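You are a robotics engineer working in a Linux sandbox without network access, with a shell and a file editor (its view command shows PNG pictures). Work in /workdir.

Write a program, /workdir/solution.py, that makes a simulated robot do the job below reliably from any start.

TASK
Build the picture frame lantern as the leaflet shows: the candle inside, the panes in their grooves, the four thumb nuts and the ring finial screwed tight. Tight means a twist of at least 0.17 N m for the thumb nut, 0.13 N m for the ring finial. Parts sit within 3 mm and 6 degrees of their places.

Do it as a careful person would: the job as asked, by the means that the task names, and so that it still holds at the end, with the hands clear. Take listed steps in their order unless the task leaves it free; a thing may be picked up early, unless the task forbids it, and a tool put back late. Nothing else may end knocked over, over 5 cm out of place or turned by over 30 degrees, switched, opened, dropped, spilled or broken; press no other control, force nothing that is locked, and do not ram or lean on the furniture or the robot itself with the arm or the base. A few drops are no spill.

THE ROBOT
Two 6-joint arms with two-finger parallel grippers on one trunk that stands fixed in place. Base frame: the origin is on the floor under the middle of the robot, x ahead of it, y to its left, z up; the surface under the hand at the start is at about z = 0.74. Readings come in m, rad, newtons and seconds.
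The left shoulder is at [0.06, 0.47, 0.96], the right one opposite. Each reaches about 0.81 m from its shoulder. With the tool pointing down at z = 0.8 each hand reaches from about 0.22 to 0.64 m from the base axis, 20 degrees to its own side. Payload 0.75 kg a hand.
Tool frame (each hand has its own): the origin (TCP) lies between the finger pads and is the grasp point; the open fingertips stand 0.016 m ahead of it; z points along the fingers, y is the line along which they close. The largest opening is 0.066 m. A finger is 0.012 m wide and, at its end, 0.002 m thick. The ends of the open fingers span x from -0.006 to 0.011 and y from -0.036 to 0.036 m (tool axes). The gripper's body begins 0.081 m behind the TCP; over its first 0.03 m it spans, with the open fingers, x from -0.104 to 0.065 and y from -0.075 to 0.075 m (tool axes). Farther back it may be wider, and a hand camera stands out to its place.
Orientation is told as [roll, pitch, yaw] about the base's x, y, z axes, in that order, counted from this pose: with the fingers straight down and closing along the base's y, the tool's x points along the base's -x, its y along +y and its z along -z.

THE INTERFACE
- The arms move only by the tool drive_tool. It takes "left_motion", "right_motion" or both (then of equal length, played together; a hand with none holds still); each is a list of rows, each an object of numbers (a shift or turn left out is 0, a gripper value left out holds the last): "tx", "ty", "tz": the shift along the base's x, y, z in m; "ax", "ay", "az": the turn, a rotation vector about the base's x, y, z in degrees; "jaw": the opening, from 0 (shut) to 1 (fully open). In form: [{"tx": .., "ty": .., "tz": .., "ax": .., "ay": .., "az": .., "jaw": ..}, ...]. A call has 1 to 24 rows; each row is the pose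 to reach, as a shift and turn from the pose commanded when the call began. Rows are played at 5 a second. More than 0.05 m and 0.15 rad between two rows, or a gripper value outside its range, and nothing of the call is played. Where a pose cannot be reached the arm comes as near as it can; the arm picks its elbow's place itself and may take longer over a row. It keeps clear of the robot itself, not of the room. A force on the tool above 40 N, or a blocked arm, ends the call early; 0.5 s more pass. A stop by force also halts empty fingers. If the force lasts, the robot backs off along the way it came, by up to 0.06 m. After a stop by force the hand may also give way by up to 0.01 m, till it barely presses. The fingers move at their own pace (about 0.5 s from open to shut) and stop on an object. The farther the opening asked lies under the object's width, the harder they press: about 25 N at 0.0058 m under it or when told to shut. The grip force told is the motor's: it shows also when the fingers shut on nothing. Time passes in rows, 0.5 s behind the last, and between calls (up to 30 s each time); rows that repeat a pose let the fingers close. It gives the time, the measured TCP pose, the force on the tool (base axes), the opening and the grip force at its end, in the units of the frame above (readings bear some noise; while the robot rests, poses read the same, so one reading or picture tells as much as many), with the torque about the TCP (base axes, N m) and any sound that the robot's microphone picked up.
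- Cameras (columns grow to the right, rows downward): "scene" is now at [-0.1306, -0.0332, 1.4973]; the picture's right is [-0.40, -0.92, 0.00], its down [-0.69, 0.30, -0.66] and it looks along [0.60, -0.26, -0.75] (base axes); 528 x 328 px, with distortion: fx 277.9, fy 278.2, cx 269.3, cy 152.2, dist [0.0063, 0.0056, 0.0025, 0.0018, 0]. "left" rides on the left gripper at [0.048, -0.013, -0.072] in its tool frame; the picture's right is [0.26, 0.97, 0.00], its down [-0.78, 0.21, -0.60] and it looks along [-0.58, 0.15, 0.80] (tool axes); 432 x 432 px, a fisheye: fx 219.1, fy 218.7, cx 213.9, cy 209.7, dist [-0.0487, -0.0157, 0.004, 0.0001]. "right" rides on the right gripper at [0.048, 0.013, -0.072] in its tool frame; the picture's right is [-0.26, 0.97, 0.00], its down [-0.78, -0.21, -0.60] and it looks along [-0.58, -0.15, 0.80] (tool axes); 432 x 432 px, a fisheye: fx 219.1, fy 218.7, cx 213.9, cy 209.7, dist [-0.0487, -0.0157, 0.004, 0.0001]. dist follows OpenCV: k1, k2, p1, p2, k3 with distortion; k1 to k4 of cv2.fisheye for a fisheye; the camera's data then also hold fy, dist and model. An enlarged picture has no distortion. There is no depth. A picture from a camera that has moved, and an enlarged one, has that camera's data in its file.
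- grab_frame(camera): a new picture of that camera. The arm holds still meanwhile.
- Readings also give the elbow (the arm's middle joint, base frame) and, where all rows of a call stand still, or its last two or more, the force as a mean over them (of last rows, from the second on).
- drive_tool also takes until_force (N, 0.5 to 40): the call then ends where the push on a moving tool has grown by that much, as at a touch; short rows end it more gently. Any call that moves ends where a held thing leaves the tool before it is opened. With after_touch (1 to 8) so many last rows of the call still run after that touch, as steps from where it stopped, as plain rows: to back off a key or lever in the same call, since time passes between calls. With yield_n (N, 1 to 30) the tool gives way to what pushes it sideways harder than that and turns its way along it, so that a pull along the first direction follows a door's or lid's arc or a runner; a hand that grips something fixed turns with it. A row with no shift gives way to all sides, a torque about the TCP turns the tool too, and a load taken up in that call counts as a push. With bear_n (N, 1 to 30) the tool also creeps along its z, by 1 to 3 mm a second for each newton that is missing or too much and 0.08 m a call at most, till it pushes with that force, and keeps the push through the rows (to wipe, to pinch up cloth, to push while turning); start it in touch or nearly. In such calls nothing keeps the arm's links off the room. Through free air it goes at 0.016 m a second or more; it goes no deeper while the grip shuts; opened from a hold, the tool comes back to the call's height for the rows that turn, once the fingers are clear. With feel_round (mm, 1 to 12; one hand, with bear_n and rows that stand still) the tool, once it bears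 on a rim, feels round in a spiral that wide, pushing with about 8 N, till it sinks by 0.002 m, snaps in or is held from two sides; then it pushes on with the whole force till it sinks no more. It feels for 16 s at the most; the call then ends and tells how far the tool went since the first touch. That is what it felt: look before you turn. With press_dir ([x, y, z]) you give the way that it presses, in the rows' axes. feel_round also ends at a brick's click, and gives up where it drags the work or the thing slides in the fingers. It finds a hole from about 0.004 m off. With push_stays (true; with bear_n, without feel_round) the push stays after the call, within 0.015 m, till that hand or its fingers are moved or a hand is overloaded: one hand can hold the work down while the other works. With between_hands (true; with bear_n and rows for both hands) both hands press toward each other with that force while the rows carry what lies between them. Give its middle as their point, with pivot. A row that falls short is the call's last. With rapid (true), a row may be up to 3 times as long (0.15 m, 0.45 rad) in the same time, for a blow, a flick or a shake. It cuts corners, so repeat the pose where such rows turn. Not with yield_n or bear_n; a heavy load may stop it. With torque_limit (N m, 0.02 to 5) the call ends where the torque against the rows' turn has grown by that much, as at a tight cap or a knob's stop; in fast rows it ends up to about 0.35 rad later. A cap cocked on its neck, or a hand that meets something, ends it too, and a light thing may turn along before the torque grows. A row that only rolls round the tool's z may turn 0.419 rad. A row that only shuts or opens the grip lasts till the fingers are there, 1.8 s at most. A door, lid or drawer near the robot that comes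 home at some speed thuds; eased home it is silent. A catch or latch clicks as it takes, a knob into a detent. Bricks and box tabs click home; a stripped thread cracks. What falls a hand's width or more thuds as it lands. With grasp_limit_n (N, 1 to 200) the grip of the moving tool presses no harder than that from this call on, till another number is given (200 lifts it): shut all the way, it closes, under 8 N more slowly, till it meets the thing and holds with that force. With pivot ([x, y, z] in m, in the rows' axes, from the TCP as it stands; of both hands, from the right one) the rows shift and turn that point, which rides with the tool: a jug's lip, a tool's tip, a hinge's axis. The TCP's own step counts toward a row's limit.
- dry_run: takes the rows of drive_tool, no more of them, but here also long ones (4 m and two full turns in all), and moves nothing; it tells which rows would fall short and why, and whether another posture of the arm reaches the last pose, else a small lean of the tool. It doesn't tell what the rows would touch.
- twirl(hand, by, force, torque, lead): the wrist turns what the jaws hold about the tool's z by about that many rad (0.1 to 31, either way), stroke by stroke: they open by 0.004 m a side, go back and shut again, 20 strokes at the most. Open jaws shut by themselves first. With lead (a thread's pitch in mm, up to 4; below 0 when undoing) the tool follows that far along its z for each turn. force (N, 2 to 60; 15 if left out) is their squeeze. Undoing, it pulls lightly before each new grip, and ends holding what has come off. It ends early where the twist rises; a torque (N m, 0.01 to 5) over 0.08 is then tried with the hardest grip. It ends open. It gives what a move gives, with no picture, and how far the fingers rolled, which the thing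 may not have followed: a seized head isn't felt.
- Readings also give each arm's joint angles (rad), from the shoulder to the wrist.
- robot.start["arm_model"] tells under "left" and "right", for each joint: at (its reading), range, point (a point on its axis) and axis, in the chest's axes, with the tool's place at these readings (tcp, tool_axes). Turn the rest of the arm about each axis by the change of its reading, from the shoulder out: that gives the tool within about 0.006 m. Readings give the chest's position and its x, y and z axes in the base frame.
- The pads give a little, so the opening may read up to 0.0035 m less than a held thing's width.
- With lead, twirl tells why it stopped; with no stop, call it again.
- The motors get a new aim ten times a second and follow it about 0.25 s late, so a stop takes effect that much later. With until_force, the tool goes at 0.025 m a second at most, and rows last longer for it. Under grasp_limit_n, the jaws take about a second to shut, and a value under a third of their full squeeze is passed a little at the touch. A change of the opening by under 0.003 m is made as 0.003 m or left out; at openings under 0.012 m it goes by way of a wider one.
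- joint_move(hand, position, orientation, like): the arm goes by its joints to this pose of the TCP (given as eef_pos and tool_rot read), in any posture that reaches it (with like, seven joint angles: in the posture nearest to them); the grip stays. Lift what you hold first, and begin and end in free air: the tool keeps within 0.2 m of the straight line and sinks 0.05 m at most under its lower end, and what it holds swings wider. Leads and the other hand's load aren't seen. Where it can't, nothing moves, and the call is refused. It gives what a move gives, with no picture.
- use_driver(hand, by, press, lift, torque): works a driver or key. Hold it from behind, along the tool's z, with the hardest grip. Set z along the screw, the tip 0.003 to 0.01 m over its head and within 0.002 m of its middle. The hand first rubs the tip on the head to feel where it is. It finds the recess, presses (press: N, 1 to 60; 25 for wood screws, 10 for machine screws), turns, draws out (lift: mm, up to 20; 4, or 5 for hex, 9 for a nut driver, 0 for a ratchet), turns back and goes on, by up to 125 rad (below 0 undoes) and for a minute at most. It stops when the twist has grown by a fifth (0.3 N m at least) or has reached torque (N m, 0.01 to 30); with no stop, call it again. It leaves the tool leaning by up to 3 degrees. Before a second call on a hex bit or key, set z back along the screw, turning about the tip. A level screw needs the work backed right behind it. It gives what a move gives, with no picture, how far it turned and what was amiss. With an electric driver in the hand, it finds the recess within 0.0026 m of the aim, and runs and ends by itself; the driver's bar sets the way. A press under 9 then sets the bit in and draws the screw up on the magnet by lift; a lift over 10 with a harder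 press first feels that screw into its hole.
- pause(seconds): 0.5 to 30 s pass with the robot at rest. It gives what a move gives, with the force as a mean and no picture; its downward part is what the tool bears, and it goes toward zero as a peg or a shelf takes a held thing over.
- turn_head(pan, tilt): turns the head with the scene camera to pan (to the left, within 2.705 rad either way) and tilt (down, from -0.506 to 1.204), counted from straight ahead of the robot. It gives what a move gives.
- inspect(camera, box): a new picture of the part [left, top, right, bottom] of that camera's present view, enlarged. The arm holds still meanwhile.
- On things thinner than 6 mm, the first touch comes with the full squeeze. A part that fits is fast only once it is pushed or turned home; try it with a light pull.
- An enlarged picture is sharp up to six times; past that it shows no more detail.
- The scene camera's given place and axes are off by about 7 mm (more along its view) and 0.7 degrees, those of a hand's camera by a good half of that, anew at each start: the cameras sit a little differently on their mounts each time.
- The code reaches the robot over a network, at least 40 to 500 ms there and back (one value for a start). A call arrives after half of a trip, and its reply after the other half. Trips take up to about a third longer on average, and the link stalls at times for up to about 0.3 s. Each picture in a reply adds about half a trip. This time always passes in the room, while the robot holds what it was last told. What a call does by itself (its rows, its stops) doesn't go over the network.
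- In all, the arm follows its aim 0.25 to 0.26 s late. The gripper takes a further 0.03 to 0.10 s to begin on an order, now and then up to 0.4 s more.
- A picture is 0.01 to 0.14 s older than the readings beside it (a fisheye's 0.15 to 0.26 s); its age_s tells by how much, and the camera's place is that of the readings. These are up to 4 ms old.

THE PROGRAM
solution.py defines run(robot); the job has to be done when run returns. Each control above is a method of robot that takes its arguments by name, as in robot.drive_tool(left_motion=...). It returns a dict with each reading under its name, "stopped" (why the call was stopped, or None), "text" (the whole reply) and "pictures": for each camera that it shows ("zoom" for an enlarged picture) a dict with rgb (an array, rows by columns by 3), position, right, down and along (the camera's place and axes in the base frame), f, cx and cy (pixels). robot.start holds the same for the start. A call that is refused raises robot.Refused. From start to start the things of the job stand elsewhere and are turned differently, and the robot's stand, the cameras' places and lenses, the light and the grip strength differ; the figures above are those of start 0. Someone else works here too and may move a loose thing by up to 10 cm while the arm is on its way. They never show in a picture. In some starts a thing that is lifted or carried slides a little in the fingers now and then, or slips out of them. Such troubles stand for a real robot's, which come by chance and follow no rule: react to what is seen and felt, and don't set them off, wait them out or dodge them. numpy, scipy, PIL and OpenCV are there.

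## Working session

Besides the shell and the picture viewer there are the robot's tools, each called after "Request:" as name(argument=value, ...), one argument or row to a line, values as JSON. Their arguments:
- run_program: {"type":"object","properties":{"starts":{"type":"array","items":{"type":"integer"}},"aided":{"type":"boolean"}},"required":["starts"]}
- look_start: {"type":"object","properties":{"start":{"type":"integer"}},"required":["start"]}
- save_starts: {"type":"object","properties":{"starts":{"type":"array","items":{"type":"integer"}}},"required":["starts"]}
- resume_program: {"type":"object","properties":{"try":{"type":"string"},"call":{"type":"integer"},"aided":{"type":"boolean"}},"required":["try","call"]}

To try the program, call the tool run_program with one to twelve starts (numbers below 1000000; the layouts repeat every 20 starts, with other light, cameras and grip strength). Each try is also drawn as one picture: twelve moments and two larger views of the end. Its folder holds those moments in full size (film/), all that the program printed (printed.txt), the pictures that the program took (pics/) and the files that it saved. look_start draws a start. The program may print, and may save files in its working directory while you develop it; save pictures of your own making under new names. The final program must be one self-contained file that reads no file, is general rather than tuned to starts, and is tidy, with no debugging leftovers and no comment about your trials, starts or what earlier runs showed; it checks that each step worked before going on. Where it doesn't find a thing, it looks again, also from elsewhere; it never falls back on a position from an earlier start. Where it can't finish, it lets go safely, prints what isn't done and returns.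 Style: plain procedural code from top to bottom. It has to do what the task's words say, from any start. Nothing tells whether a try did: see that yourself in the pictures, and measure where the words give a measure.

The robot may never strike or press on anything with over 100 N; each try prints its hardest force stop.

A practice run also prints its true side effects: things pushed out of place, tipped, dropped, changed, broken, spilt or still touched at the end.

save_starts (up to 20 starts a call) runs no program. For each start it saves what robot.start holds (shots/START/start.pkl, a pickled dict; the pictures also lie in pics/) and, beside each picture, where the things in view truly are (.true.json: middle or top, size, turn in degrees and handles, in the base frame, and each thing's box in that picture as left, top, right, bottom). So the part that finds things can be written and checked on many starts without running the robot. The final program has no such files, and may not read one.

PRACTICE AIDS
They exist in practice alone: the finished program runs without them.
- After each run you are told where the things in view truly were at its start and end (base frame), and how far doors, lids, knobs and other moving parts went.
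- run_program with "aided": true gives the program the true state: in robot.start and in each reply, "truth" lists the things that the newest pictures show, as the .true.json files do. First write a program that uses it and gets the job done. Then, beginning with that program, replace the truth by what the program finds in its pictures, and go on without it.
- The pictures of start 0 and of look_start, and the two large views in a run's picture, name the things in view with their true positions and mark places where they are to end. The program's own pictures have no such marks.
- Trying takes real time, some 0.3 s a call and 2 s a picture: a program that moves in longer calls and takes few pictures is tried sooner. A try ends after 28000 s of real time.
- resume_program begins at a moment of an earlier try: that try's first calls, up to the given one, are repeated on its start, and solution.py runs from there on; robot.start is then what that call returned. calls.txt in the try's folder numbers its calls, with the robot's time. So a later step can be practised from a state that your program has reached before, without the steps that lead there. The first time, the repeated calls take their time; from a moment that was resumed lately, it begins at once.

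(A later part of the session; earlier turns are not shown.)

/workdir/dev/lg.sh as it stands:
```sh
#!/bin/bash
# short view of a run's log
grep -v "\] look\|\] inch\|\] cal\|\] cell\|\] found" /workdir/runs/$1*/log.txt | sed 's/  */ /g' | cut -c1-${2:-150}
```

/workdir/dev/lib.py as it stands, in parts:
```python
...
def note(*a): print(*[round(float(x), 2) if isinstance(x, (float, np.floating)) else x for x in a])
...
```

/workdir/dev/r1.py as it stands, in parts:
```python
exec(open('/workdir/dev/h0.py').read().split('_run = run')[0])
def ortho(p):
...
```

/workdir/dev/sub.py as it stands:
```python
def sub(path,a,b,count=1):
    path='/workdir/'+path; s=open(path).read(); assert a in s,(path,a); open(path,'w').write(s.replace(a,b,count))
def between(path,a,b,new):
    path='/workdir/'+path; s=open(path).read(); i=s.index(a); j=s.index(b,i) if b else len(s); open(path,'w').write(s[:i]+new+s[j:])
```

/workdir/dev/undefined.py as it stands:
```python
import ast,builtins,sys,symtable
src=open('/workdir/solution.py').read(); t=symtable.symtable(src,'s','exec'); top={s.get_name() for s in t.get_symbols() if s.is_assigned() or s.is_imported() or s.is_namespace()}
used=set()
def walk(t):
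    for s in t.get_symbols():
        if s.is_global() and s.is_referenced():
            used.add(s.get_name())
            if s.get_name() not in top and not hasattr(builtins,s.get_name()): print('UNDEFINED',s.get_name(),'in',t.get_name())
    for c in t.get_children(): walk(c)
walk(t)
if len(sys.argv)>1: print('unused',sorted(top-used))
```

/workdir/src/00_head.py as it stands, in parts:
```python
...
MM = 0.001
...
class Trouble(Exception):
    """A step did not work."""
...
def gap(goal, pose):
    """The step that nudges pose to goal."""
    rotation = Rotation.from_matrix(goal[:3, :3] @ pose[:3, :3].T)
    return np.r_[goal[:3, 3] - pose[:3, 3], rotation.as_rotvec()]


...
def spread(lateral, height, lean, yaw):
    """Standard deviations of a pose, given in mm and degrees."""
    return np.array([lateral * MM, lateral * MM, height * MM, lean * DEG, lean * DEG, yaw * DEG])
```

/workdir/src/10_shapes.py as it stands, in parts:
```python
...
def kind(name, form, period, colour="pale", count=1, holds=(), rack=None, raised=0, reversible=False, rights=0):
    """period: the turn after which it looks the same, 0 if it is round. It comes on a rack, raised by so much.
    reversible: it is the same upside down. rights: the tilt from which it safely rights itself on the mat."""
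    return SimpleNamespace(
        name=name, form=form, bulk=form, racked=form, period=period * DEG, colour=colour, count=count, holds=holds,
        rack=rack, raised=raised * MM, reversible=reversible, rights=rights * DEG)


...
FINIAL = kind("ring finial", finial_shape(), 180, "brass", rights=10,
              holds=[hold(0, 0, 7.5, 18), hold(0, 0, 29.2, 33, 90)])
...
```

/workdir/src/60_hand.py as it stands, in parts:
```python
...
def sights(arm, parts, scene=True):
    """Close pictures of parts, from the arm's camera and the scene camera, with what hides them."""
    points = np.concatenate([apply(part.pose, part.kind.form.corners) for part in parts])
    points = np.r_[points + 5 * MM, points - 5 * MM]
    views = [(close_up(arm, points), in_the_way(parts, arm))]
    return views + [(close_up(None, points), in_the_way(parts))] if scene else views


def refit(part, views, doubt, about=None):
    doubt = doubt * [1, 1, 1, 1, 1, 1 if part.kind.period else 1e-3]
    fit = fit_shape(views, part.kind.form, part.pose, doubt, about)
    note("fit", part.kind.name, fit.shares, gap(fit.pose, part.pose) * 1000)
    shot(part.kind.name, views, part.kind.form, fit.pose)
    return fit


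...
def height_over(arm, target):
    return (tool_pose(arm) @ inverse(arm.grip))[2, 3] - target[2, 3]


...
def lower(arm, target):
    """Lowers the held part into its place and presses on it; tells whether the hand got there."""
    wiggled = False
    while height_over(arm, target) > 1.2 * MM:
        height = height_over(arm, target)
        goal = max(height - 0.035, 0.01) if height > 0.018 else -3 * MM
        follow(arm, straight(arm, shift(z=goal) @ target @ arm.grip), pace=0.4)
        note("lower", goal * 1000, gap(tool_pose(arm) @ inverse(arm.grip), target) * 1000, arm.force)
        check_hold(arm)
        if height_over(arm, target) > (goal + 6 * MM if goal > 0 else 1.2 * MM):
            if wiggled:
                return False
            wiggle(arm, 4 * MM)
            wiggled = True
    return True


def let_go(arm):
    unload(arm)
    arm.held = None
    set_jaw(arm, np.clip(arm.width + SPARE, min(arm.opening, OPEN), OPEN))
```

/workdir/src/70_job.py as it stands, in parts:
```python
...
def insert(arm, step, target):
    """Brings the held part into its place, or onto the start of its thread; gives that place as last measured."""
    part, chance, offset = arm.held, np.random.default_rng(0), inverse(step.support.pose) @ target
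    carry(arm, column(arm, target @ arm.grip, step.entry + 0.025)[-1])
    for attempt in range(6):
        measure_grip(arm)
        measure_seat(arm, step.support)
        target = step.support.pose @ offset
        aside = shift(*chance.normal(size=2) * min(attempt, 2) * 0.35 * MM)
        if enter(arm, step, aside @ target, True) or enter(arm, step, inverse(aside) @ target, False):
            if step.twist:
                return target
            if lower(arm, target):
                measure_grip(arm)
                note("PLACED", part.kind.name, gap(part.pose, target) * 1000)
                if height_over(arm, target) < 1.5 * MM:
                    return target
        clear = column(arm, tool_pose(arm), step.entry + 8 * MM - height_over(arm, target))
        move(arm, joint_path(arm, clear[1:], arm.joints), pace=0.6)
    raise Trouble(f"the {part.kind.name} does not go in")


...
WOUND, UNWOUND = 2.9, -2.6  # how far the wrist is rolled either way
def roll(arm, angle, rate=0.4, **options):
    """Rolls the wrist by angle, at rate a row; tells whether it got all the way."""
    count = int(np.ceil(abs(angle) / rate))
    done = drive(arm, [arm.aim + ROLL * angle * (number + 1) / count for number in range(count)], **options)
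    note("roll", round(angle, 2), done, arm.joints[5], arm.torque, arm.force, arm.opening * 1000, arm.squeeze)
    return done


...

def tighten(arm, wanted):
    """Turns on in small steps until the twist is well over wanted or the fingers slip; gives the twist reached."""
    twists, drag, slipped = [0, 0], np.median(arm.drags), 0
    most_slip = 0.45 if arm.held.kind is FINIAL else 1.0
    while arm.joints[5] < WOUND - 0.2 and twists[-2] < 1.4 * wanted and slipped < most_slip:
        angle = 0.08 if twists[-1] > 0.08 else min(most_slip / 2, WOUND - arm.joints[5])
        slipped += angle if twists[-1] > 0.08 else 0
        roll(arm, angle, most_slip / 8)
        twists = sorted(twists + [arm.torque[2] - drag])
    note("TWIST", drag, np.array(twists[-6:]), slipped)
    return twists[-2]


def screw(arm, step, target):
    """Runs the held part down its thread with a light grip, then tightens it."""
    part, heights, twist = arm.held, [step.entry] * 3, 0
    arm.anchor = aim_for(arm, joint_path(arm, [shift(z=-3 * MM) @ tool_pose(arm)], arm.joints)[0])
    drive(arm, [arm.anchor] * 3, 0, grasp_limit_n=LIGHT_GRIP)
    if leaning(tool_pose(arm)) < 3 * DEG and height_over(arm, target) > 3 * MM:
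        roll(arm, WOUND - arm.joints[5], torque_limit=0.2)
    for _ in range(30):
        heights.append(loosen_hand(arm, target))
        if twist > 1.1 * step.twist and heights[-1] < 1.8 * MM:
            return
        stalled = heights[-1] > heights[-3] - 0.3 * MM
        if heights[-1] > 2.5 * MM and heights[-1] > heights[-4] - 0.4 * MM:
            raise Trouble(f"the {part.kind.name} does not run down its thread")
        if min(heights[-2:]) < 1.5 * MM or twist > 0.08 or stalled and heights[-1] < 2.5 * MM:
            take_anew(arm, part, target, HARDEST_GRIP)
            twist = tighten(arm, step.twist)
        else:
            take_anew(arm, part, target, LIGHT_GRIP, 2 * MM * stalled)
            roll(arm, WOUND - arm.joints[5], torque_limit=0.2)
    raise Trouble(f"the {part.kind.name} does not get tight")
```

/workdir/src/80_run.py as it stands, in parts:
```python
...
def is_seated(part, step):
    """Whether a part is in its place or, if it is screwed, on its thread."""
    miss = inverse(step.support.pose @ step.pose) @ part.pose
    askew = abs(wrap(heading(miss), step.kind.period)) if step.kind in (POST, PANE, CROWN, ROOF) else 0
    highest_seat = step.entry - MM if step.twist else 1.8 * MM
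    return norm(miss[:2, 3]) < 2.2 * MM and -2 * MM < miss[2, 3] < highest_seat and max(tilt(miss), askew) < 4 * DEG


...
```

```bash
cd /workdir; dev/lg.sh 038_start54 170 | sed -n 76,125p; ls runs/038_start54/shots | tail -30 | tr '\n' ' '
```

```text
[202 357s] settle 1 [ 0.28 -0.39 1.58 4.05 -0.08 -3.61] [-0.35 -3.78 2.19 -0.75 -4.03 -0.84]
[203 359s] settle 2 [ 0.72 -0.81 -1.69 -4.52 4.82 -3.68] [-1.73 0.72 -3.47 0.25 1.02 -0.54]
[204 361s] settle 3 [-0.85 0.31 1.4 3.45 -2.24 1.7 ] [-0.85 -3.53 2.22 0.25 -2.89 -0.55]
[205 362s] closed beaded ring 57.3 32.8
[207 362s] fit beaded ring [0.58] [ 0.52 -0.75 0.01 -0.37 -3.89 -3.53]
[207 362s] grip [-0.27 0.01 -2.52 -3.44 -7.27 -1.46]
[207 362s] carry beaded ring [ 36.61 99.9 131.55 171.1 171.12 171.13 115.79]
[211 368s] in hand beaded ring [0.56 0.43] 174 [ 0.05 -0.02 -0.05 -0.62 -5.85 -1.25]
[213 368s] seat [0.82 0.83] [-0.06 0.03 -0.01 -0. 0.01 -0.25]
[214 371s] settle 0 [-0.69 -0.34 0.36 -3.37 2.15 -2.45] [-0.25 -0.36 -1.05 -0.67 -0.31 1.88]
[215 373s] dip [ 0.78 -0.32 -6.51 2.84 -1.11 -1.67] [1.2 0.8 1.5]
[216 375s] lower -3.0 [ 1.38 0.63 1.45 2.31 -4.45 -0.49] [-3.2 -2.3 10.4]
[217 380s] wiggle 4.0 [-1.1 0.2 5.8]
[218 381s] lower -3.0 [ 2.61 1.87 1.79 6.69 -10.2 -0.7 ] [ 0. 2. 12.4]
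[222 383s] in hand beaded ring [0.56 0.66] 168 [-0.01 -0.01 0. -0.02 3.07 -0.42]
[224 383s] seat [0.69 0.82] [-0.03 0.13 0. -0.03 0.03 -1. ]
[225 386s] settle 0 [-1.78 0.2 0.31 1.11 1.94 3.41] [ 0.76 -3.7 0.7 0.96 -1.38 -0.02]
[226 389s] dip [ 0.27 -0.33 -6.45 0.67 -2.7 0.29] [-0.3 -0.4 1.4]
[227 390s] lower -3.0 [ 1.77 1.15 1.78 3.45 -9.61 1.21] [ 0.2 -0.3 10. ]
[228 396s] wiggle 4.0 [0.2 1. 7. ]
[229 397s] lower -3.0 [ 2.55 1.84 1.93 7.07 -11.03 5.16] [2.6 2. 9. ]
[233 399s] in hand beaded ring [0.55 0.69] 171 [-0.01 -0.01 -0.01 -0.32 0.27 0.53]
[235 399s] seat [0.71 0.84] [ 0.17 0.11 -0. -0.02 0.04 0.22]
[236 402s] settle 0 [ 0.53 -1.62 0.62 -3.67 -2.22 3.13] [-0.14 -4.82 2.56 -2.04 -3.44 -1.16]
[237 404s] dip [ 0.34 0.52 -4.55 -3.57 -6.88 7.07] [0.9 0.3 2.2]
[238 406s] lower -3.0 [ 0.65 0.3 1.73 3.57 -5.69 1.07] [-3.5 -1.6 8.8]
[239 411s] wiggle 4.0 [1.8 0.8 5.3]
[240 412s] lower -3.0 [ 2.61 1.67 1.7 7.14 -12.07 3. ] [2.3 2. 8.5]
[244 414s] in hand beaded ring [0.58 0.7 ] 169 [-0.01 0.01 0.02 -0.07 0.25 0.29]
[246 414s] seat [0.71 0.85] [ 0.14 0.04 -0. -0.02 0.05 -0.06]
[247 418s] settle 0 [ 0.38 -0.6 -2.15 -4.56 2.73 -1.57] [-0.53 -3.62 0.99 -3.32 -1.02 0.01]
[248 419s] settle 1 [-0.7 0.99 0.76 0.29 -1.6 -1.73] [ 1.24 -4.77 1.4 -4.11 -0.97 3.26]
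[249 422s] dip [ 0.53 0.17 -4.86 -1.86 0.12 0.98] [-0.1 -0.9 1.5]
[250 423s] lower -3.0 [ 2.12 1.35 1.84 2.53 -6.72 3.44] [-0.7 -1.1 9.2]
[251 428s] wiggle 4.0 [-0.2 -1.1 6.9]
[252 430s] lower -3.0 [ 2.99 1.66 1.58 3.88 -10.99 1.96] [ 1.4 0.7 10. ]
[256 432s] in hand beaded ring [0.6 0.6] 168 [ -0. 0.01 -0.24 1.34 3.88 -41.57]
[258 432s] seat [0.71 0.83] [ 0.17 0.19 0. -0.02 0.04 -0.18]
[259 435s] settle 0 [0.93 0.88 0.28 4.77 0.75 1.59] [ 0.18 -4.07 1.2 -0.84 -7.02 -0.58]
[260 437s] dip [ 0.4 0.56 -4.53 5.53 -4.28 4.88] [0.3 0.9 0.3]
[261 439s] lower -3.0 [ 0.76 0.69 1.49 3.7 -8.95 2.93] [-3.1 -3.2 5.2]
[262 444s] wiggle 4.0 [-0.1 -1.2 7.7]
[263 445s] lower -3.0 [ 2.54 2.03 1.4 5.72 -10.55 2.52] [-3.6 -3.1 6.6]
[267 447s] in hand beaded ring [0.58 0.6 ] 173 [-0.03 0.01 -0.01 -0.52 0.04 -0.61]
[269 447s] seat [0.75 0.84] [ 0.08 0.14 0.01 -0.01 0.02 0.59]
[270 450s] settle 0 [-2.12 -1.17 -1.49 -2.96 9.61 -5.2 ] [-0.2 -2.88 1.36 2.07 -1.03 0.37]
[271 452s] settle 1 [-0.66 -0.04 0.43 -6.91 -0.18 3.72] [ 1.72 -2.78 0.12 -1.84 2.78 2.03]
[272 454s] dip [-0.57 -0.07 -6.2 -6.53 -0.66 0.61] [ 1.5 -0.3 1.2]
[273 456s] lower -3.0 [-0.41 0.84 1.5 1.28 -2.95 4.07] [-1.6 -1.8 8.5]
[274 461s] wiggle 4.0 [ 0.6 -0.7 4.4]
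0066_seat.jpg 0077_seat.jpg 0093_candle_cup.jpg 0134_confirm.jpg 0150_candle_cup.jpg 0156_candle_cup.jpg 0160_candle_cup.jpg 0174_candle_cup.jpg 0181_candle_cup.jpg 0185_candle_cup.jpg 0187_seat.jpg 0193_candle_cup.jpg 0200_beaded_ring.jpg 0207_beaded_ring.jpg 0211_beaded_ring.jpg 0213_seat.jpg 0222_beaded_ring.jpg 0224_seat.jpg 0233_beaded_ring.jpg 0235_seat.jpg 0244_beaded_ring.jpg 0246_seat.jpg 0256_beaded_ring.jpg 0258_seat.jpg 0267_beaded_ring.jpg 0269_seat.jpg 
```

```bash
cd /workdir; dev/lg.sh 038_start55 150 | grep -v "\] check" | awk -F'[][ ]' '$2>=660 && $2<=690 || $2>=726 && $2<=749 || $2>=841 && $2<=880'
```

```text
[661 1076s] roll 0.5 True -2.1 [0.19 0. 0.09] [-5.2 -3.4 1.1] 20.7 32.7
[662 1078s] roll 0.5 True -1.6 [ 0.15 -0.06 0.05] [ 0.4 -0.5 0.2] 20.7 33.0
[663 1079s] roll 0.5 True -1.11 [ 0.13 -0.14 0.06] [-2.8 -2.2 -5. ] 20.7 32.8
[664 1081s] roll 0.5 True -0.61 [ 0.05 -0.29 0.08] [-0.4 0.2 -4.1] 20.7 33.4
[665 1082s] roll 0.5 True -0.11 [ 0.12 -0.2 0.06] [ 1.2 1.3 -2.5] 20.7 33.0
[666 1084s] roll 0.5 True 0.4 [ 0.1 -0.16 0.06] [ 1.2 1.5 -2.6] 20.7 33.4
[667 1085s] roll 0.5 True 0.89 [ 0.08 -0.06 0.09] [-2.6 -1.8 -4.7] 20.7 32.7
[668 1087s] roll 0.5 True 1.4 [0.04 0.1 0.07] [ 3.4 1.8 -3.2] 20.7 32.9
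[669 1088s] roll 0.5 True 1.9 [ 0.16 -0.23 0.08] [-5.2 -4.3 -6. ] 20.7 33.2
[670 1090s] roll 0.5 True 2.39 [-0.03 0.04 0.31] [ 0.2 -1.2 -2.8] 20.8 33.1
[671 1090s] roll 0.08 True 2.47 [-0.01 0. 0.2 ] [-0.5 -1.6 -3.3] 20.9 32.7
[672 1091s] roll 0.08 True 2.56 [-0.03 0.07 0.16] [ 3. 2.2 -2.6] 20.8 33.1
[673 1092s] roll 0.08 True 2.63 [ 0.02 -0.19 0.14] [-0.7 -2.9 -3.7] 20.7 32.9
[674 1093s] roll 0.08 True 2.71 [ 0.01 -0.07 0.19] [-2.8 -3.3 -4.3] 20.6 32.7
[674 1093s] TWIST 0.04 [0.05 0.11 0.12 0.15 0.17 0.28] 0.32
[676 1098s] roll -5.32 True -2.59 [ 0.02 0.05 -0.03] [-0.3 -0.3 -1.4] 35.6 0.1
[677 1098s] fit thumb nut [0.74] [ 0.94 -0.87 -2.41 0.12 0.99 0. ]
[677 1098s] HEIGHT [ 6. -3.21 0.32 0.22 0.32 -529.77]
[678 1100s] settle 0 [-0.84 0.19 -2.09 -5.61 4.88 -2.98] [-1.97 -1.71 -0.75 0.81 0.12 0.12]
[679 1102s] settle 1 [-0.19 0.94 -0.26 -6.02 1.28 4.31] [ -0.17 2.93 -10.36 -1.53 6.74 -0.43]
[681 1104s] roll 0.5 True -2.11 [ 0.08 -0.04 0.27] [-2. -3.1 -0.2] 20.7 33.1
[682 1105s] roll 0.08 True -2.02 [ 0.11 -0.11 0.1 ] [-2.7 -4.3 0.8] 20.4 33.4
[683 1106s] roll 0.08 True -1.94 [ 0.04 -0.01 0.18] [-0.3 -3.6 -0.1] 20.3 33.0
[684 1107s] roll 0.08 True -1.86 [-0.14 0.05 0.16] [ 2.6 0.6 -0.4] 20.3 32.9
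[685 1108s] roll 0.08 True -1.78 [ 0.07 -0.17 0.09] [-4.5 -5.1 -0.9] 19.7 32.8
[686 1109s] roll 0.08 True -1.7 [ 0.13 -0.24 0.09] [-2.9 -3.5 -0.5] 19.3 32.4
[687 1110s] roll 0.08 True -1.62 [ 0.06 -0.12 0.11] [-3.7 -5. -0.3] 18.7 32.9
[688 1110s] roll 0.08 True -1.54 [0.06 0.16 0. ] [-1.4 -3. -1.5] 0.0 12.0
[689 1112s] REPLY drive_tool ["right joints allow a turn about the tool's z of: [4.538, -1.396]", 'stopped in row 1 (right hand): the held thing left 
[689 1112s] TROUBLE the thumb nut is not in the hand
[726 1174s] CONFIRM thumb nut [(np.float64(77.25125693021715), np.float64(0.9999464911401581)), (np.float64(58.54574790907379), np.float64(-0.99994434
[729 1182s] settle 0 [-1.03 -0.65 1.29 2.92 0.6 -1.05] [-3.02 -1.32 6.48 1.6 -3.54 -3.26]
[730 1184s] settle 1 [ 0.49 -0.02 3.72 2.75 -3.61 1.19] [-3.36 -4.19 4.38 1.49 -1.3 -4.27]
[731 1186s] settle 2 [-0.5 0.49 -0.69 -0.78 -0.72 2.25] [-2.37 -4.34 6.04 0.85 -2.86 -4.6 ]
[735 1193s] roll -3.38 True -2.59 [-0.02 0.03 -0.04] [1.2 1. 0.9] 36.1 0.1
[736 1193s] fit thumb nut [0.78] [-0.37 0.02 -0.06 -0.05 1.29 0. ]
[736 1193s] HEIGHT [-0.01 -0.13 0.44 0. -0. 3.14]
[737 1195s] settle 0 [-1.36 3.4 0.61 1.62 0.81 1.8 ] [ 0.97 -1.17 -2.02 1.94 0.91 -2.39]
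[738 1197s] settle 1 [ 0.58 -0.36 -0.79 -4.41 -2.7 -6.93] [ 1.45 0.2 -3.02 -1.17 0.95 2.45]
[740 1200s] roll 0.5 True -2.1 [ 0.03 -0.05 0.3 ] [-1.4 -1.8 -0.4] 20.5 32.7
[741 1200s] roll 0.08 True -2.01 [ 0.04 -0.02 0.11] [-0.8 -2.1 0.8] 20.5 33.0
[742 1201s] roll 0.08 True -1.94 [0.02 0.04 0.14] [-0.1 -2.9 0.5] 20.3 33.0
[743 1202s] roll 0.08 True -1.86 [ 0.04 -0.02 0.25] [ 1.7 -2.1 -1.2] 20.3 32.9
[744 1203s] roll 0.08 True -1.78 [-0.01 -0.13 0.11] [-4.5 -6. 0. ] 19.9 33.1
[745 1204s] roll 0.08 True -1.7 [-0.03 0.03 0.08] [ 2.5 -1.1 -0.2] 19.4 33.0
[746 1205s] roll 0.08 True -1.61 [ 0.04 -0.03 0.06] [ 1.8 -2.1 0.4] 18.9 32.8
[747 1206s] roll 0.08 True -1.54 [0. 0.02 0.04] [ 4. 1. -0.4] 18.1 32.5
[748 1207s] REPLY drive_tool ["right joints allow a turn about the tool's z of: [4.538, -1.571]", 'stopped in row 1 (right hand): the held thing left 
[748 1207s] TROUBLE the thumb nut is not in the hand
[841 1361s] CONFIRM thumb nut [(np.float64(85.42580715705553), np.float64(0.9999650196960104)), (np.float64(62.88480605058667), np.float64(-0.99992959
[844 1369s] settle 0 [ 1.08 1.75 1.71 1.41 -5.71 0.72] [-0.5 5.51 -9.84 -1.29 2.87 0.3 ]
[845 1371s] settle 1 [-1.23 -1.12 1.13 2.38 -2.74 1.89] [-0.61 -4.92 9.62 -1.24 -5.72 -0.99]
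[846 1373s] settle 2 [1.08 1.25 3.78 4.96 1.07 0.83] [-1.36 -1.94 -8.41 1.48 4.93 -2.36]
[847 1375s] settle 3 [-1.74 -0.24 -3.74 -8.96 7.23 0.24] [ 0.17 1.82 -7.96 0.08 7.53 -0.92]
[851 1382s] roll -3.38 True -2.59 [-0.02 -0.06 -0.03] [-2.1 -1.6 0.2] 35.5 0.0
[852 1382s] fit thumb nut [0.77] [-0.52 -0.64 0.33 -0.26 1.66 0. ]
[852 1382s] HEIGHT [-0.35 -0.9 0.91 0. -0. 2.07]
[853 1384s] settle 0 [-0.23 -1.06 0.35 3.58 -0.38 -2.66] [-1.11 -3.03 2.1 1.61 2.42 -0.71]
[854 1386s] settle 1 [ 0.26 0.11 -1.59 -2.82 2.23 -1.95] [-1.02 0.72 -1.73 1.14 4.61 0.57]
[856 1389s] roll 0.5 True -2.1 [-0.04 0.08 0.27] [-1.9 -1.4 0.2] 20.9 32.8
[857 1390s] roll 0.08 True -2.02 [-0.11 0. 0.18] [2.5 2.4 2.5] 21.0 32.8
[858 1391s] roll 0.08 True -1.94 [-0.09 0.09 0.13] [2.2 1.9 3.5] 20.8 32.8
[859 1391s] roll 0.08 True -1.86 [-0.07 0.06 0.2 ] [5.6 2.5 5.6] 20.7 32.7
[860 1392s] roll 0.08 True -1.78 [-0.03 0.01 0.27] [ 1.2 -0.4 1.3] 20.7 33.2
[861 1393s] roll 0.08 True -1.71 [-0.12 0.09 0.27] [4. 2.9 3.9] 20.6 33.0
[862 1394s] roll 0.08 True -1.62 [ 0.02 -0.03 0.18] [-0.7 -0.8 1.5] 20.7 33.0
[863 1395s] roll 0.08 True -1.54 [-0.11 0.04 0.17] [5.2 3.5 4.1] 20.5 33.4
[864 1396s] roll 0.08 True -1.46 [ 0.02 -0.08 0.23] [-1.4 -1.6 1.1] 20.7 32.5
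[865 1397s] roll 0.08 True -1.38 [0.05 0.04 0.27] [ 1.6 -0.1 1.8] 20.7 32.9
[866 1397s] roll 0.08 True -1.3 [-0.06 0.1 0.25] [5.6 3.4 5.5] 20.8 32.7
[867 1398s] roll 0.08 True -1.21 [0.04 0.06 0.1 ] [4.1 2.5 4.6] 20.6 32.6
[868 1399s] roll 0.08 True -1.14 [ 0.08 -0.02 0.19] [2.3 0.2 1.9] 20.4 33.3
[869 1400s] roll 0.08 True -1.06 [ 0.08 -0.06 0.28] [-0.2 -2.6 -0.4] 20.4 32.8
[869 1400s] TWIST 0.04 [0.21 0.24 0.24 0.24 0.24 0.25] 1.04
[871 1403s] roll -1.55 True -2.6 [-0.02 0. 0.02] [ 0.3 -0.2 0.1] 36.4 0.0
[872 1403s] fit thumb nut [0.12] [ 2.06 0.12 -1.06 -0.04 0.28 -0. ]
[872 1403s] fit thumb nut [0.76] [-1.26 4.78 0.41 0.09 1.5 0. ]
[872 1403s] HEIGHT [ 0.2 -0.33 0.59 -0. -0. -1532.19]
[875 1405s] seat [0.68 0.63] [-0.08 0.05 0. -0.09 -0.11 -4.11]
[877 1408s] PLAN thumb nut 0.02 -0.0 -2.45 0.0
```

```bash
cd /workdir; dev/lg.sh 038_start57 110 | grep "HEIGHT\|TWIST\|seat\|PLAN\|check base\|slid" | awk -F'[][ ]' '$2>=500 || $2<100'
```

```text
[64 164s] seat [0.8 0.8] [ 0.1 -0.15 -0.01 -0.03 -0.03 0.56]
[66 168s] slide right [-23.62 -19.71 -0. ] [-49.09 -49.58 151.84] 4.9
[68 172s] slid [-0.93 -1.2 3.82 -9.29 9.57 0.12] [ 4.2 4.1 -4.1] 4.9
[74 178s] seat [0.77 0.79] [ 1.97 2.22 -0.01 0. 0.03 6.3 ]
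[500 751s] PLAN thumb nut 1.3 0.0 -0.14 0.0
[527 775s] check base 0.53 [ 0.5 0.31 -0.01 -2.4 3.32 4.36]
[550 822s] PLAN thumb nut 1.36 1.76 0.11 0.0
[568 847s] seat [0.63 0.55] [-0.2 0.09 0.01 -0.18 0.3 -1.98]
[577 866s] HEIGHT [ -0.4 -0.03 5.52 0.29 -0.21 801.04]
[583 877s] HEIGHT [ 0.43 -1.02 4.71 0.38 -0.09 1603.86]
[588 887s] HEIGHT [ 0.69 -1.83 3.79 0.44 0.08 2395.6 ]
[593 896s] HEIGHT [ 1.13 -1.59 2.49 -0.46 -0.29 -3093.12]
[598 906s] HEIGHT [ 0.65 -1.77 1.93 -0.25 -0.36 -2296.83]
[603 915s] HEIGHT [ 0.27 -1.7 0.93 -0.08 -0.38 -1505.77]
[615 931s] TWIST 0.05 [0.01 0.01 0.02 0.03 0.24 0.27] 0.08
[618 936s] HEIGHT [ -1.29 1.11 0.02 0.14 -0.32 -290.68]
[621 937s] seat [0.68 0.56] [ -4.29 4.52 0.01 -0.16 0.22 -63.06]
[623 940s] PLAN thumb nut 0.03 0.01 -3.62 0.0
[641 971s] seat [0.71 0.56] [ 0.21 -0. 0.01 -0.16 0.1 0.25]
[650 989s] HEIGHT [ -0.3 -0.68 5.27 0.7 -0.41 804.27]
[656 1000s] HEIGHT [ -0.29 -1.46 4.42 0.88 -0.11 1608.55]
[661 1009s] HEIGHT [ 0.15 -1.58 3.76 0.99 0.27 2408.68]
[666 1018s] HEIGHT [ -1.31 -2.77 3.02 -0.96 -0.76 -3073.75]
[672 1030s] HEIGHT [ -1.64 -3.51 2.12 -0.47 -0.88 -2256.98]
[677 1040s] HEIGHT [ -2.58 -7.51 1.12 -0.08 -0.87 -1463.73]
[693 1060s] TWIST 0.05 [0.05 0.07 0.16 0.18 0.19 0.25] 0.32
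[696 1064s] HEIGHT [ -2.58 -8.56 0.56 0.31 -0.74 -493.02]
[699 1066s] seat [0.72 0.56] [ -0.73 -6.99 -0.01 -0.22 0.06 -28.37]
[700 1068s] PLAN thumb nut 0.04 -0.0 -5.23 0.0
[720 1102s] seat [0.64 0.58] [ 0.02 -0.22 -0. -0.08 0.03 -2.06]
[728 1119s] HEIGHT [ -0.71 0.67 5.29 1.02 -0.4 805.65]
[733 1128s] HEIGHT [ -1.25 1.66 4.28 1.18 0.03 1595.97]
[739 1139s] HEIGHT [ -3.22 0.17 3.67 1.24 0.56 2399.55]
[745 1150s] HEIGHT [ -3.19 1.17 2.69 -1.1 -1.2 -3076.48]
[750 1160s] HEIGHT [ -2.95 2.12 1.66 -0.45 -1.25 -2285.25]
[755 1170s] HEIGHT [ -2.96 2.85 0.99 0.06 -1.16 -1481.31]
[770 1188s] TWIST 0.03 [0.07 0.07 0.18 0.2 0.21 0.27] 0.32
[773 1193s] HEIGHT [ -2.37 3.19 0.2 0.55 -0.92 -509.5 ]
[776 1195s] seat [0.68 0.61] [-2.77 3.03 -0.01 -0.07 0.02 -8.28]
[778 1197s] PLAN thumb nut 0.05 0.0 -5.82 0.0
[797 1230s] seat [0.61 0.57] [ 0.39 0.2 -0.01 -0.15 0.04 2.81]
[805 1247s] HEIGHT [ -0.72 -0.37 5.33 1.25 -0.37 803.57]
[810 1257s] HEIGHT [ -1.23 0.09 4.42 1.4 0.15 1597. ]
[815 1266s] HEIGHT [ -2. 0.72 3.52 1.42 0.79 2391.36]
[820 1276s] HEIGHT [ -2.17 0.6 2.59 -1.22 -1.54 -3098.27]
[825 1285s] HEIGHT [ -3.02 0.26 1.93 -0.43 -1.54 -2308.54]
[831 1297s] HEIGHT [ -2.2 0.77 0.84 0.18 -1.38 -1509.79]
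[843 1313s] TWIST 0.03 [0.04 0.05 0.05 0.06 0.07 0.28] 0
[846 1318s] HEIGHT [ -2.13 1.11 0.15 0.65 -1.12 -708.71]
[878 1346s] check base 0.61 [ -4.76 5.51 -0.16 1.55 -0.99 -83.99]
[910 1410s] HEIGHT [ 0.2 0.22 0.22 -0. 0. 575.66]
[913 1414s] TWIST 0.03 [0. 0. 0.24 0.25] 0.08
[916 1416s] HEIGHT [-0.61 -0.13 0.48 -0. 0. 5.13]
[919 1418s] seat [0.58 0.64] [ 0.07 0.01 -0. -0.13 0.03 0.57]
[920 1419s] PLAN roof 9.47 -0.06 -10.43 30.0
[938 1447s] seat [0.64 0.63] [-0.52 -0.26 0.01 -0.02 0.11 -4.73]
[946 1458s] PLAN hood 0.03 -0.03 4.29 0.0
[960 1473s] seat [0.52 0.66] [ 0.17 0.35 0.29 -0.06 0.52 1.05]
[1000 1532s] PLAN ring finial 0.53 89.8 -10.65 0.0
[1017 1556s] seat [0.7 0.61] [ 0.13 -0.35 -0.2 -0.47 -2.74 -1.33]
[1025 1572s] HEIGHT [ 0.49 0.53 5.12 -0.33 2.24 919.83]
[1030 1579s] HEIGHT [ -0.47 0.16 4.91 2.23 1.02 -1655.94]
[1035 1587s] HEIGHT [ -0.04 0.66 3.92 -0.21 2.24 816.01]
[1040 1594s] HEIGHT [ -0.67 -0.13 3.97 2.28 0.97 -1711.19]
[1045 1602s] HEIGHT [ -0.79 -0.37 3.37 -0.23 2.24 828.38]
[1050 1610s] HEIGHT [ -0.63 -0.24 3.08 2.67 0.41 -2207.75]
[1055 1618s] HEIGHT [ -0.12 0.29 2.34 -0.99 2.18 1478.54]
[1060 1626s] HEIGHT [ -0.68 -0.21 1.79 2.79 0.2 -2376.28]
[1065 1633s] HEIGHT [ -0.11 0.08 1.48 -1.01 2.18 1495.05]
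[1083 1659s] TWIST 0.03 [0.05 0.05 0.05 0.05 0.06 0.06] 0
[1086 1662s] HEIGHT [ -0.09 0.11 0.8 2.25 1. -1678.31]
[1104 1688s] TWIST 0.03 [0.03 0.04 0.04 0.04 0.06 0.06] 0
[1107 1691s] HEIGHT [ 0.49 0.55 0.48 -0.97 2.19 1460.62]
[1120 1709s] TWIST 0.03 [0.06 0.06 0.09 0.15 0.21 0.24] 0.24
[1123 1712s] HEIGHT [ -0.07 0.15 0.05 0.8 2.03 -122.02]
[1126 1714s] seat [0.71 0.64] [ -0.1 0.31 -0.1 -1.8 0.37 -26.93]
```

View /workdir/runs/038_start54/shots/0244_beaded_ring.jpg

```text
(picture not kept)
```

```bash
cd /workdir; cat > /tmp/e.py <<'EOF'
import sys; sys.path.insert(0,'/workdir/dev')
from sub import *
between('src/70_job.py','def tighten','def screw','''def twist_reached(twists):
    """The twist that was surely reached: a single reading has to be a good deal higher than two."""
    second, first = sorted(twists)[-2:]
    return max(second, 0.77 * first)


def tighten(arm, wanted, twists):
    """Turns on in small steps, noting each twist, until it is well over wanted or the fingers slip."""
    drag, slipped, narrowest = np.median(arm.drags), 0, arm.opening - 0.6 * MM
    most_slip = 0.45 if arm.held.kind is FINIAL else 1.0
    while (arm.joints[5] < WOUND - 0.2 and twist_reached(twists) < 1.35 * wanted
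           and slipped < most_slip and arm.opening > narrowest):
        tight = max(twists) > 0.09
        angle = 0.08 if tight and slipped < 0.5 or twists[-1] > 0.09 else min(most_slip / 2, WOUND - arm.joints[5])
        slipped += angle if tight else 0
        roll(arm, angle, most_slip / 8)
        twists.append(arm.torque[2] - drag)
    note("TWIST", drag, np.sort(twists)[-5:], slipped)


''')
sub('src/70_job.py','part, heights, twist = arm.held, [step.entry] * 3, 0','part, heights, twists = arm.held, [step.entry] * 3, [0, 0]')
sub('src/70_job.py','''        if twist > 1.1 * step.twist and heights[-1] < 1.8 * MM:
            return
''','''        if heights[-1] > 1.8 * MM:
            twists = [0, 0]
        if twist_reached(twists) > 1.15 * step.twist:
            return
''')
sub('src/70_job.py','or twist > 0.08 or stalled','or max(twists) > 0.09 or stalled')
sub('src/70_job.py','twist = tighten(arm, step.twist)','tighten(arm, step.twist, twists)')
sub('src/60_hand.py','''            if wiggled:
                return False
''','''            if wiggled:
                return height_over(arm, target) < 3 * MM
''')
sub('src/70_job.py','if height_over(arm, target) < 1.5 * MM:\n                    return target','if height_over(arm, target) < 3 * MM:\n                    return target')
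sub('src/80_run.py','''            let_go(arm)
            part.pose = target
''','''            let_go(arm)
            part.pose = target
            fit = refit(part, sights(arm, [part]), spread(0.7, 1.5, 0.7, 2))
            note("SEATED", part.kind.name, fit.share, gap(fit.pose, target) * 1000)
            if fit.share < 0.25 or not is_seated(SimpleNamespace(pose=fit.pose), step):
                raise Trouble(f"the {part.kind.name} is not seated")
''')
EOF
python3 /tmp/e.py; which gcc g++ cc clang tcc; python3 -c "import numba" ; python3 -c "import mujoco"; dev/lg.sh 038_start55 150 | awk -F'[][ ]' '$2>=1036 && $2<=1051'
```

```text
[1036 1688s] fit thumb nut [0.76] [-0.43 -0.72 0.22 0.08 1.75 0. ]
[1036 1688s] HEIGHT [ 3.44 -2.8 0.53 0.32 0.22 -492.76]
[1039 1690s] seat [0.7 0.64] [ 2.21 -3.78 0.02 -0.01 -0.01 24.67]
[1041 1693s] PLAN roof 8.11 -0.89 -1.58 30.0
[1047 1706s] fit roof [0.76 0.5 ] [ 0.55 0.19 0.2 1.68 -2.63 -2.21]
[1048 1710s] settle 0 [-0.29 -1.84 -3.26 -7.41 3.95 1.88] [ 0.66 -2.16 3.51 1.61 -1.27 -2.48]
[1049 1712s] settle 1 [ 0.38 -0.76 -1.14 -4.55 -4.81 -1.97] [ 1.25 -0.79 4.21 -3.57 -1.3 1.14]
[1050 1714s] closed roof 0.0 25.9
[1050 1714s] TROUBLE the roof is not in the handwhich: no gcc in (/usr/local/sbin:/usr/local/bin:/usr/sbin:/usr/bin:/sbin:/bin)
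which: no g++ in (/usr/local/sbin:/usr/local/bin:/usr/sbin:/usr/bin:/sbin:/bin)
which: no cc in (/usr/local/sbin:/usr/local/bin:/usr/sbin:/usr/bin:/sbin:/bin)
which: no clang in (/usr/local/sbin:/usr/local/bin:/usr/sbin:/usr/bin:/sbin:/bin)
which: no tcc in (/usr/local/sbin:/usr/local/bin:/usr/sbin:/usr/bin:/sbin:/bin)
Traceback (most recent call last):
  File "<string>", line 1, in <module>
    import numba
ModuleNotFoundError: No module named 'numba'
```

```bash
cd /workdir; ls; ls src dev; wc -l src/*.py; cat dev/build.sh
```

```text
dev
pics
runs
shots
solution.py
src
src_old_0031
start0
dev:
an1.py
an2.py
an3.py
base0.py
base1.py
build.sh
cal1.py
cfg.txt
d1.py
devtools.py
dims.py
e1.py
e2.py
e3.py
e4.py
e5.py
e6.py
e7.py
e8.py
grips.py
h0.py
hl.py
inject.py
k1.py
lg.sh
lib.py
mock.py
mont.py
none.py
p1.py
p2.py
plot.py
prep6.py
r1.py
replay.py
rp.py
sub.py
t1.py
t10.py
t11.py
t12.py
t13.py
t14.py
t2.py
t3.py
t4.py
t5.py
t6.py
t7.py
t8.py
t9.py
undefined.py
v0.py
v1.py

src:
00_head.py
10_shapes.py
20_vision.py
30_arm.py
40_looks.py
50_plan.py
60_hand.py
70_job.py
75_hunt.py
80_run.py
    94 src/00_head.py
   193 src/10_shapes.py
   241 src/20_vision.py
   220 src/30_arm.py
   343 src/40_looks.py
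   193 src/50_plan.py
   272 src/60_hand.py
   231 src/70_job.py
   189 src/75_hunt.py
   214 src/80_run.py
  2190 total
#!/bin/bash
# usage: build.sh [experiment file]
cd /workdir
cat src/*.py > solution.py
if [ -n "$1" ]; then cat dev/devtools.py "$1" >> solution.py; fi
python3 -c "import ast;ast.parse(open('/workdir/solution.py').read())"
python3 dev/undefined.py
```

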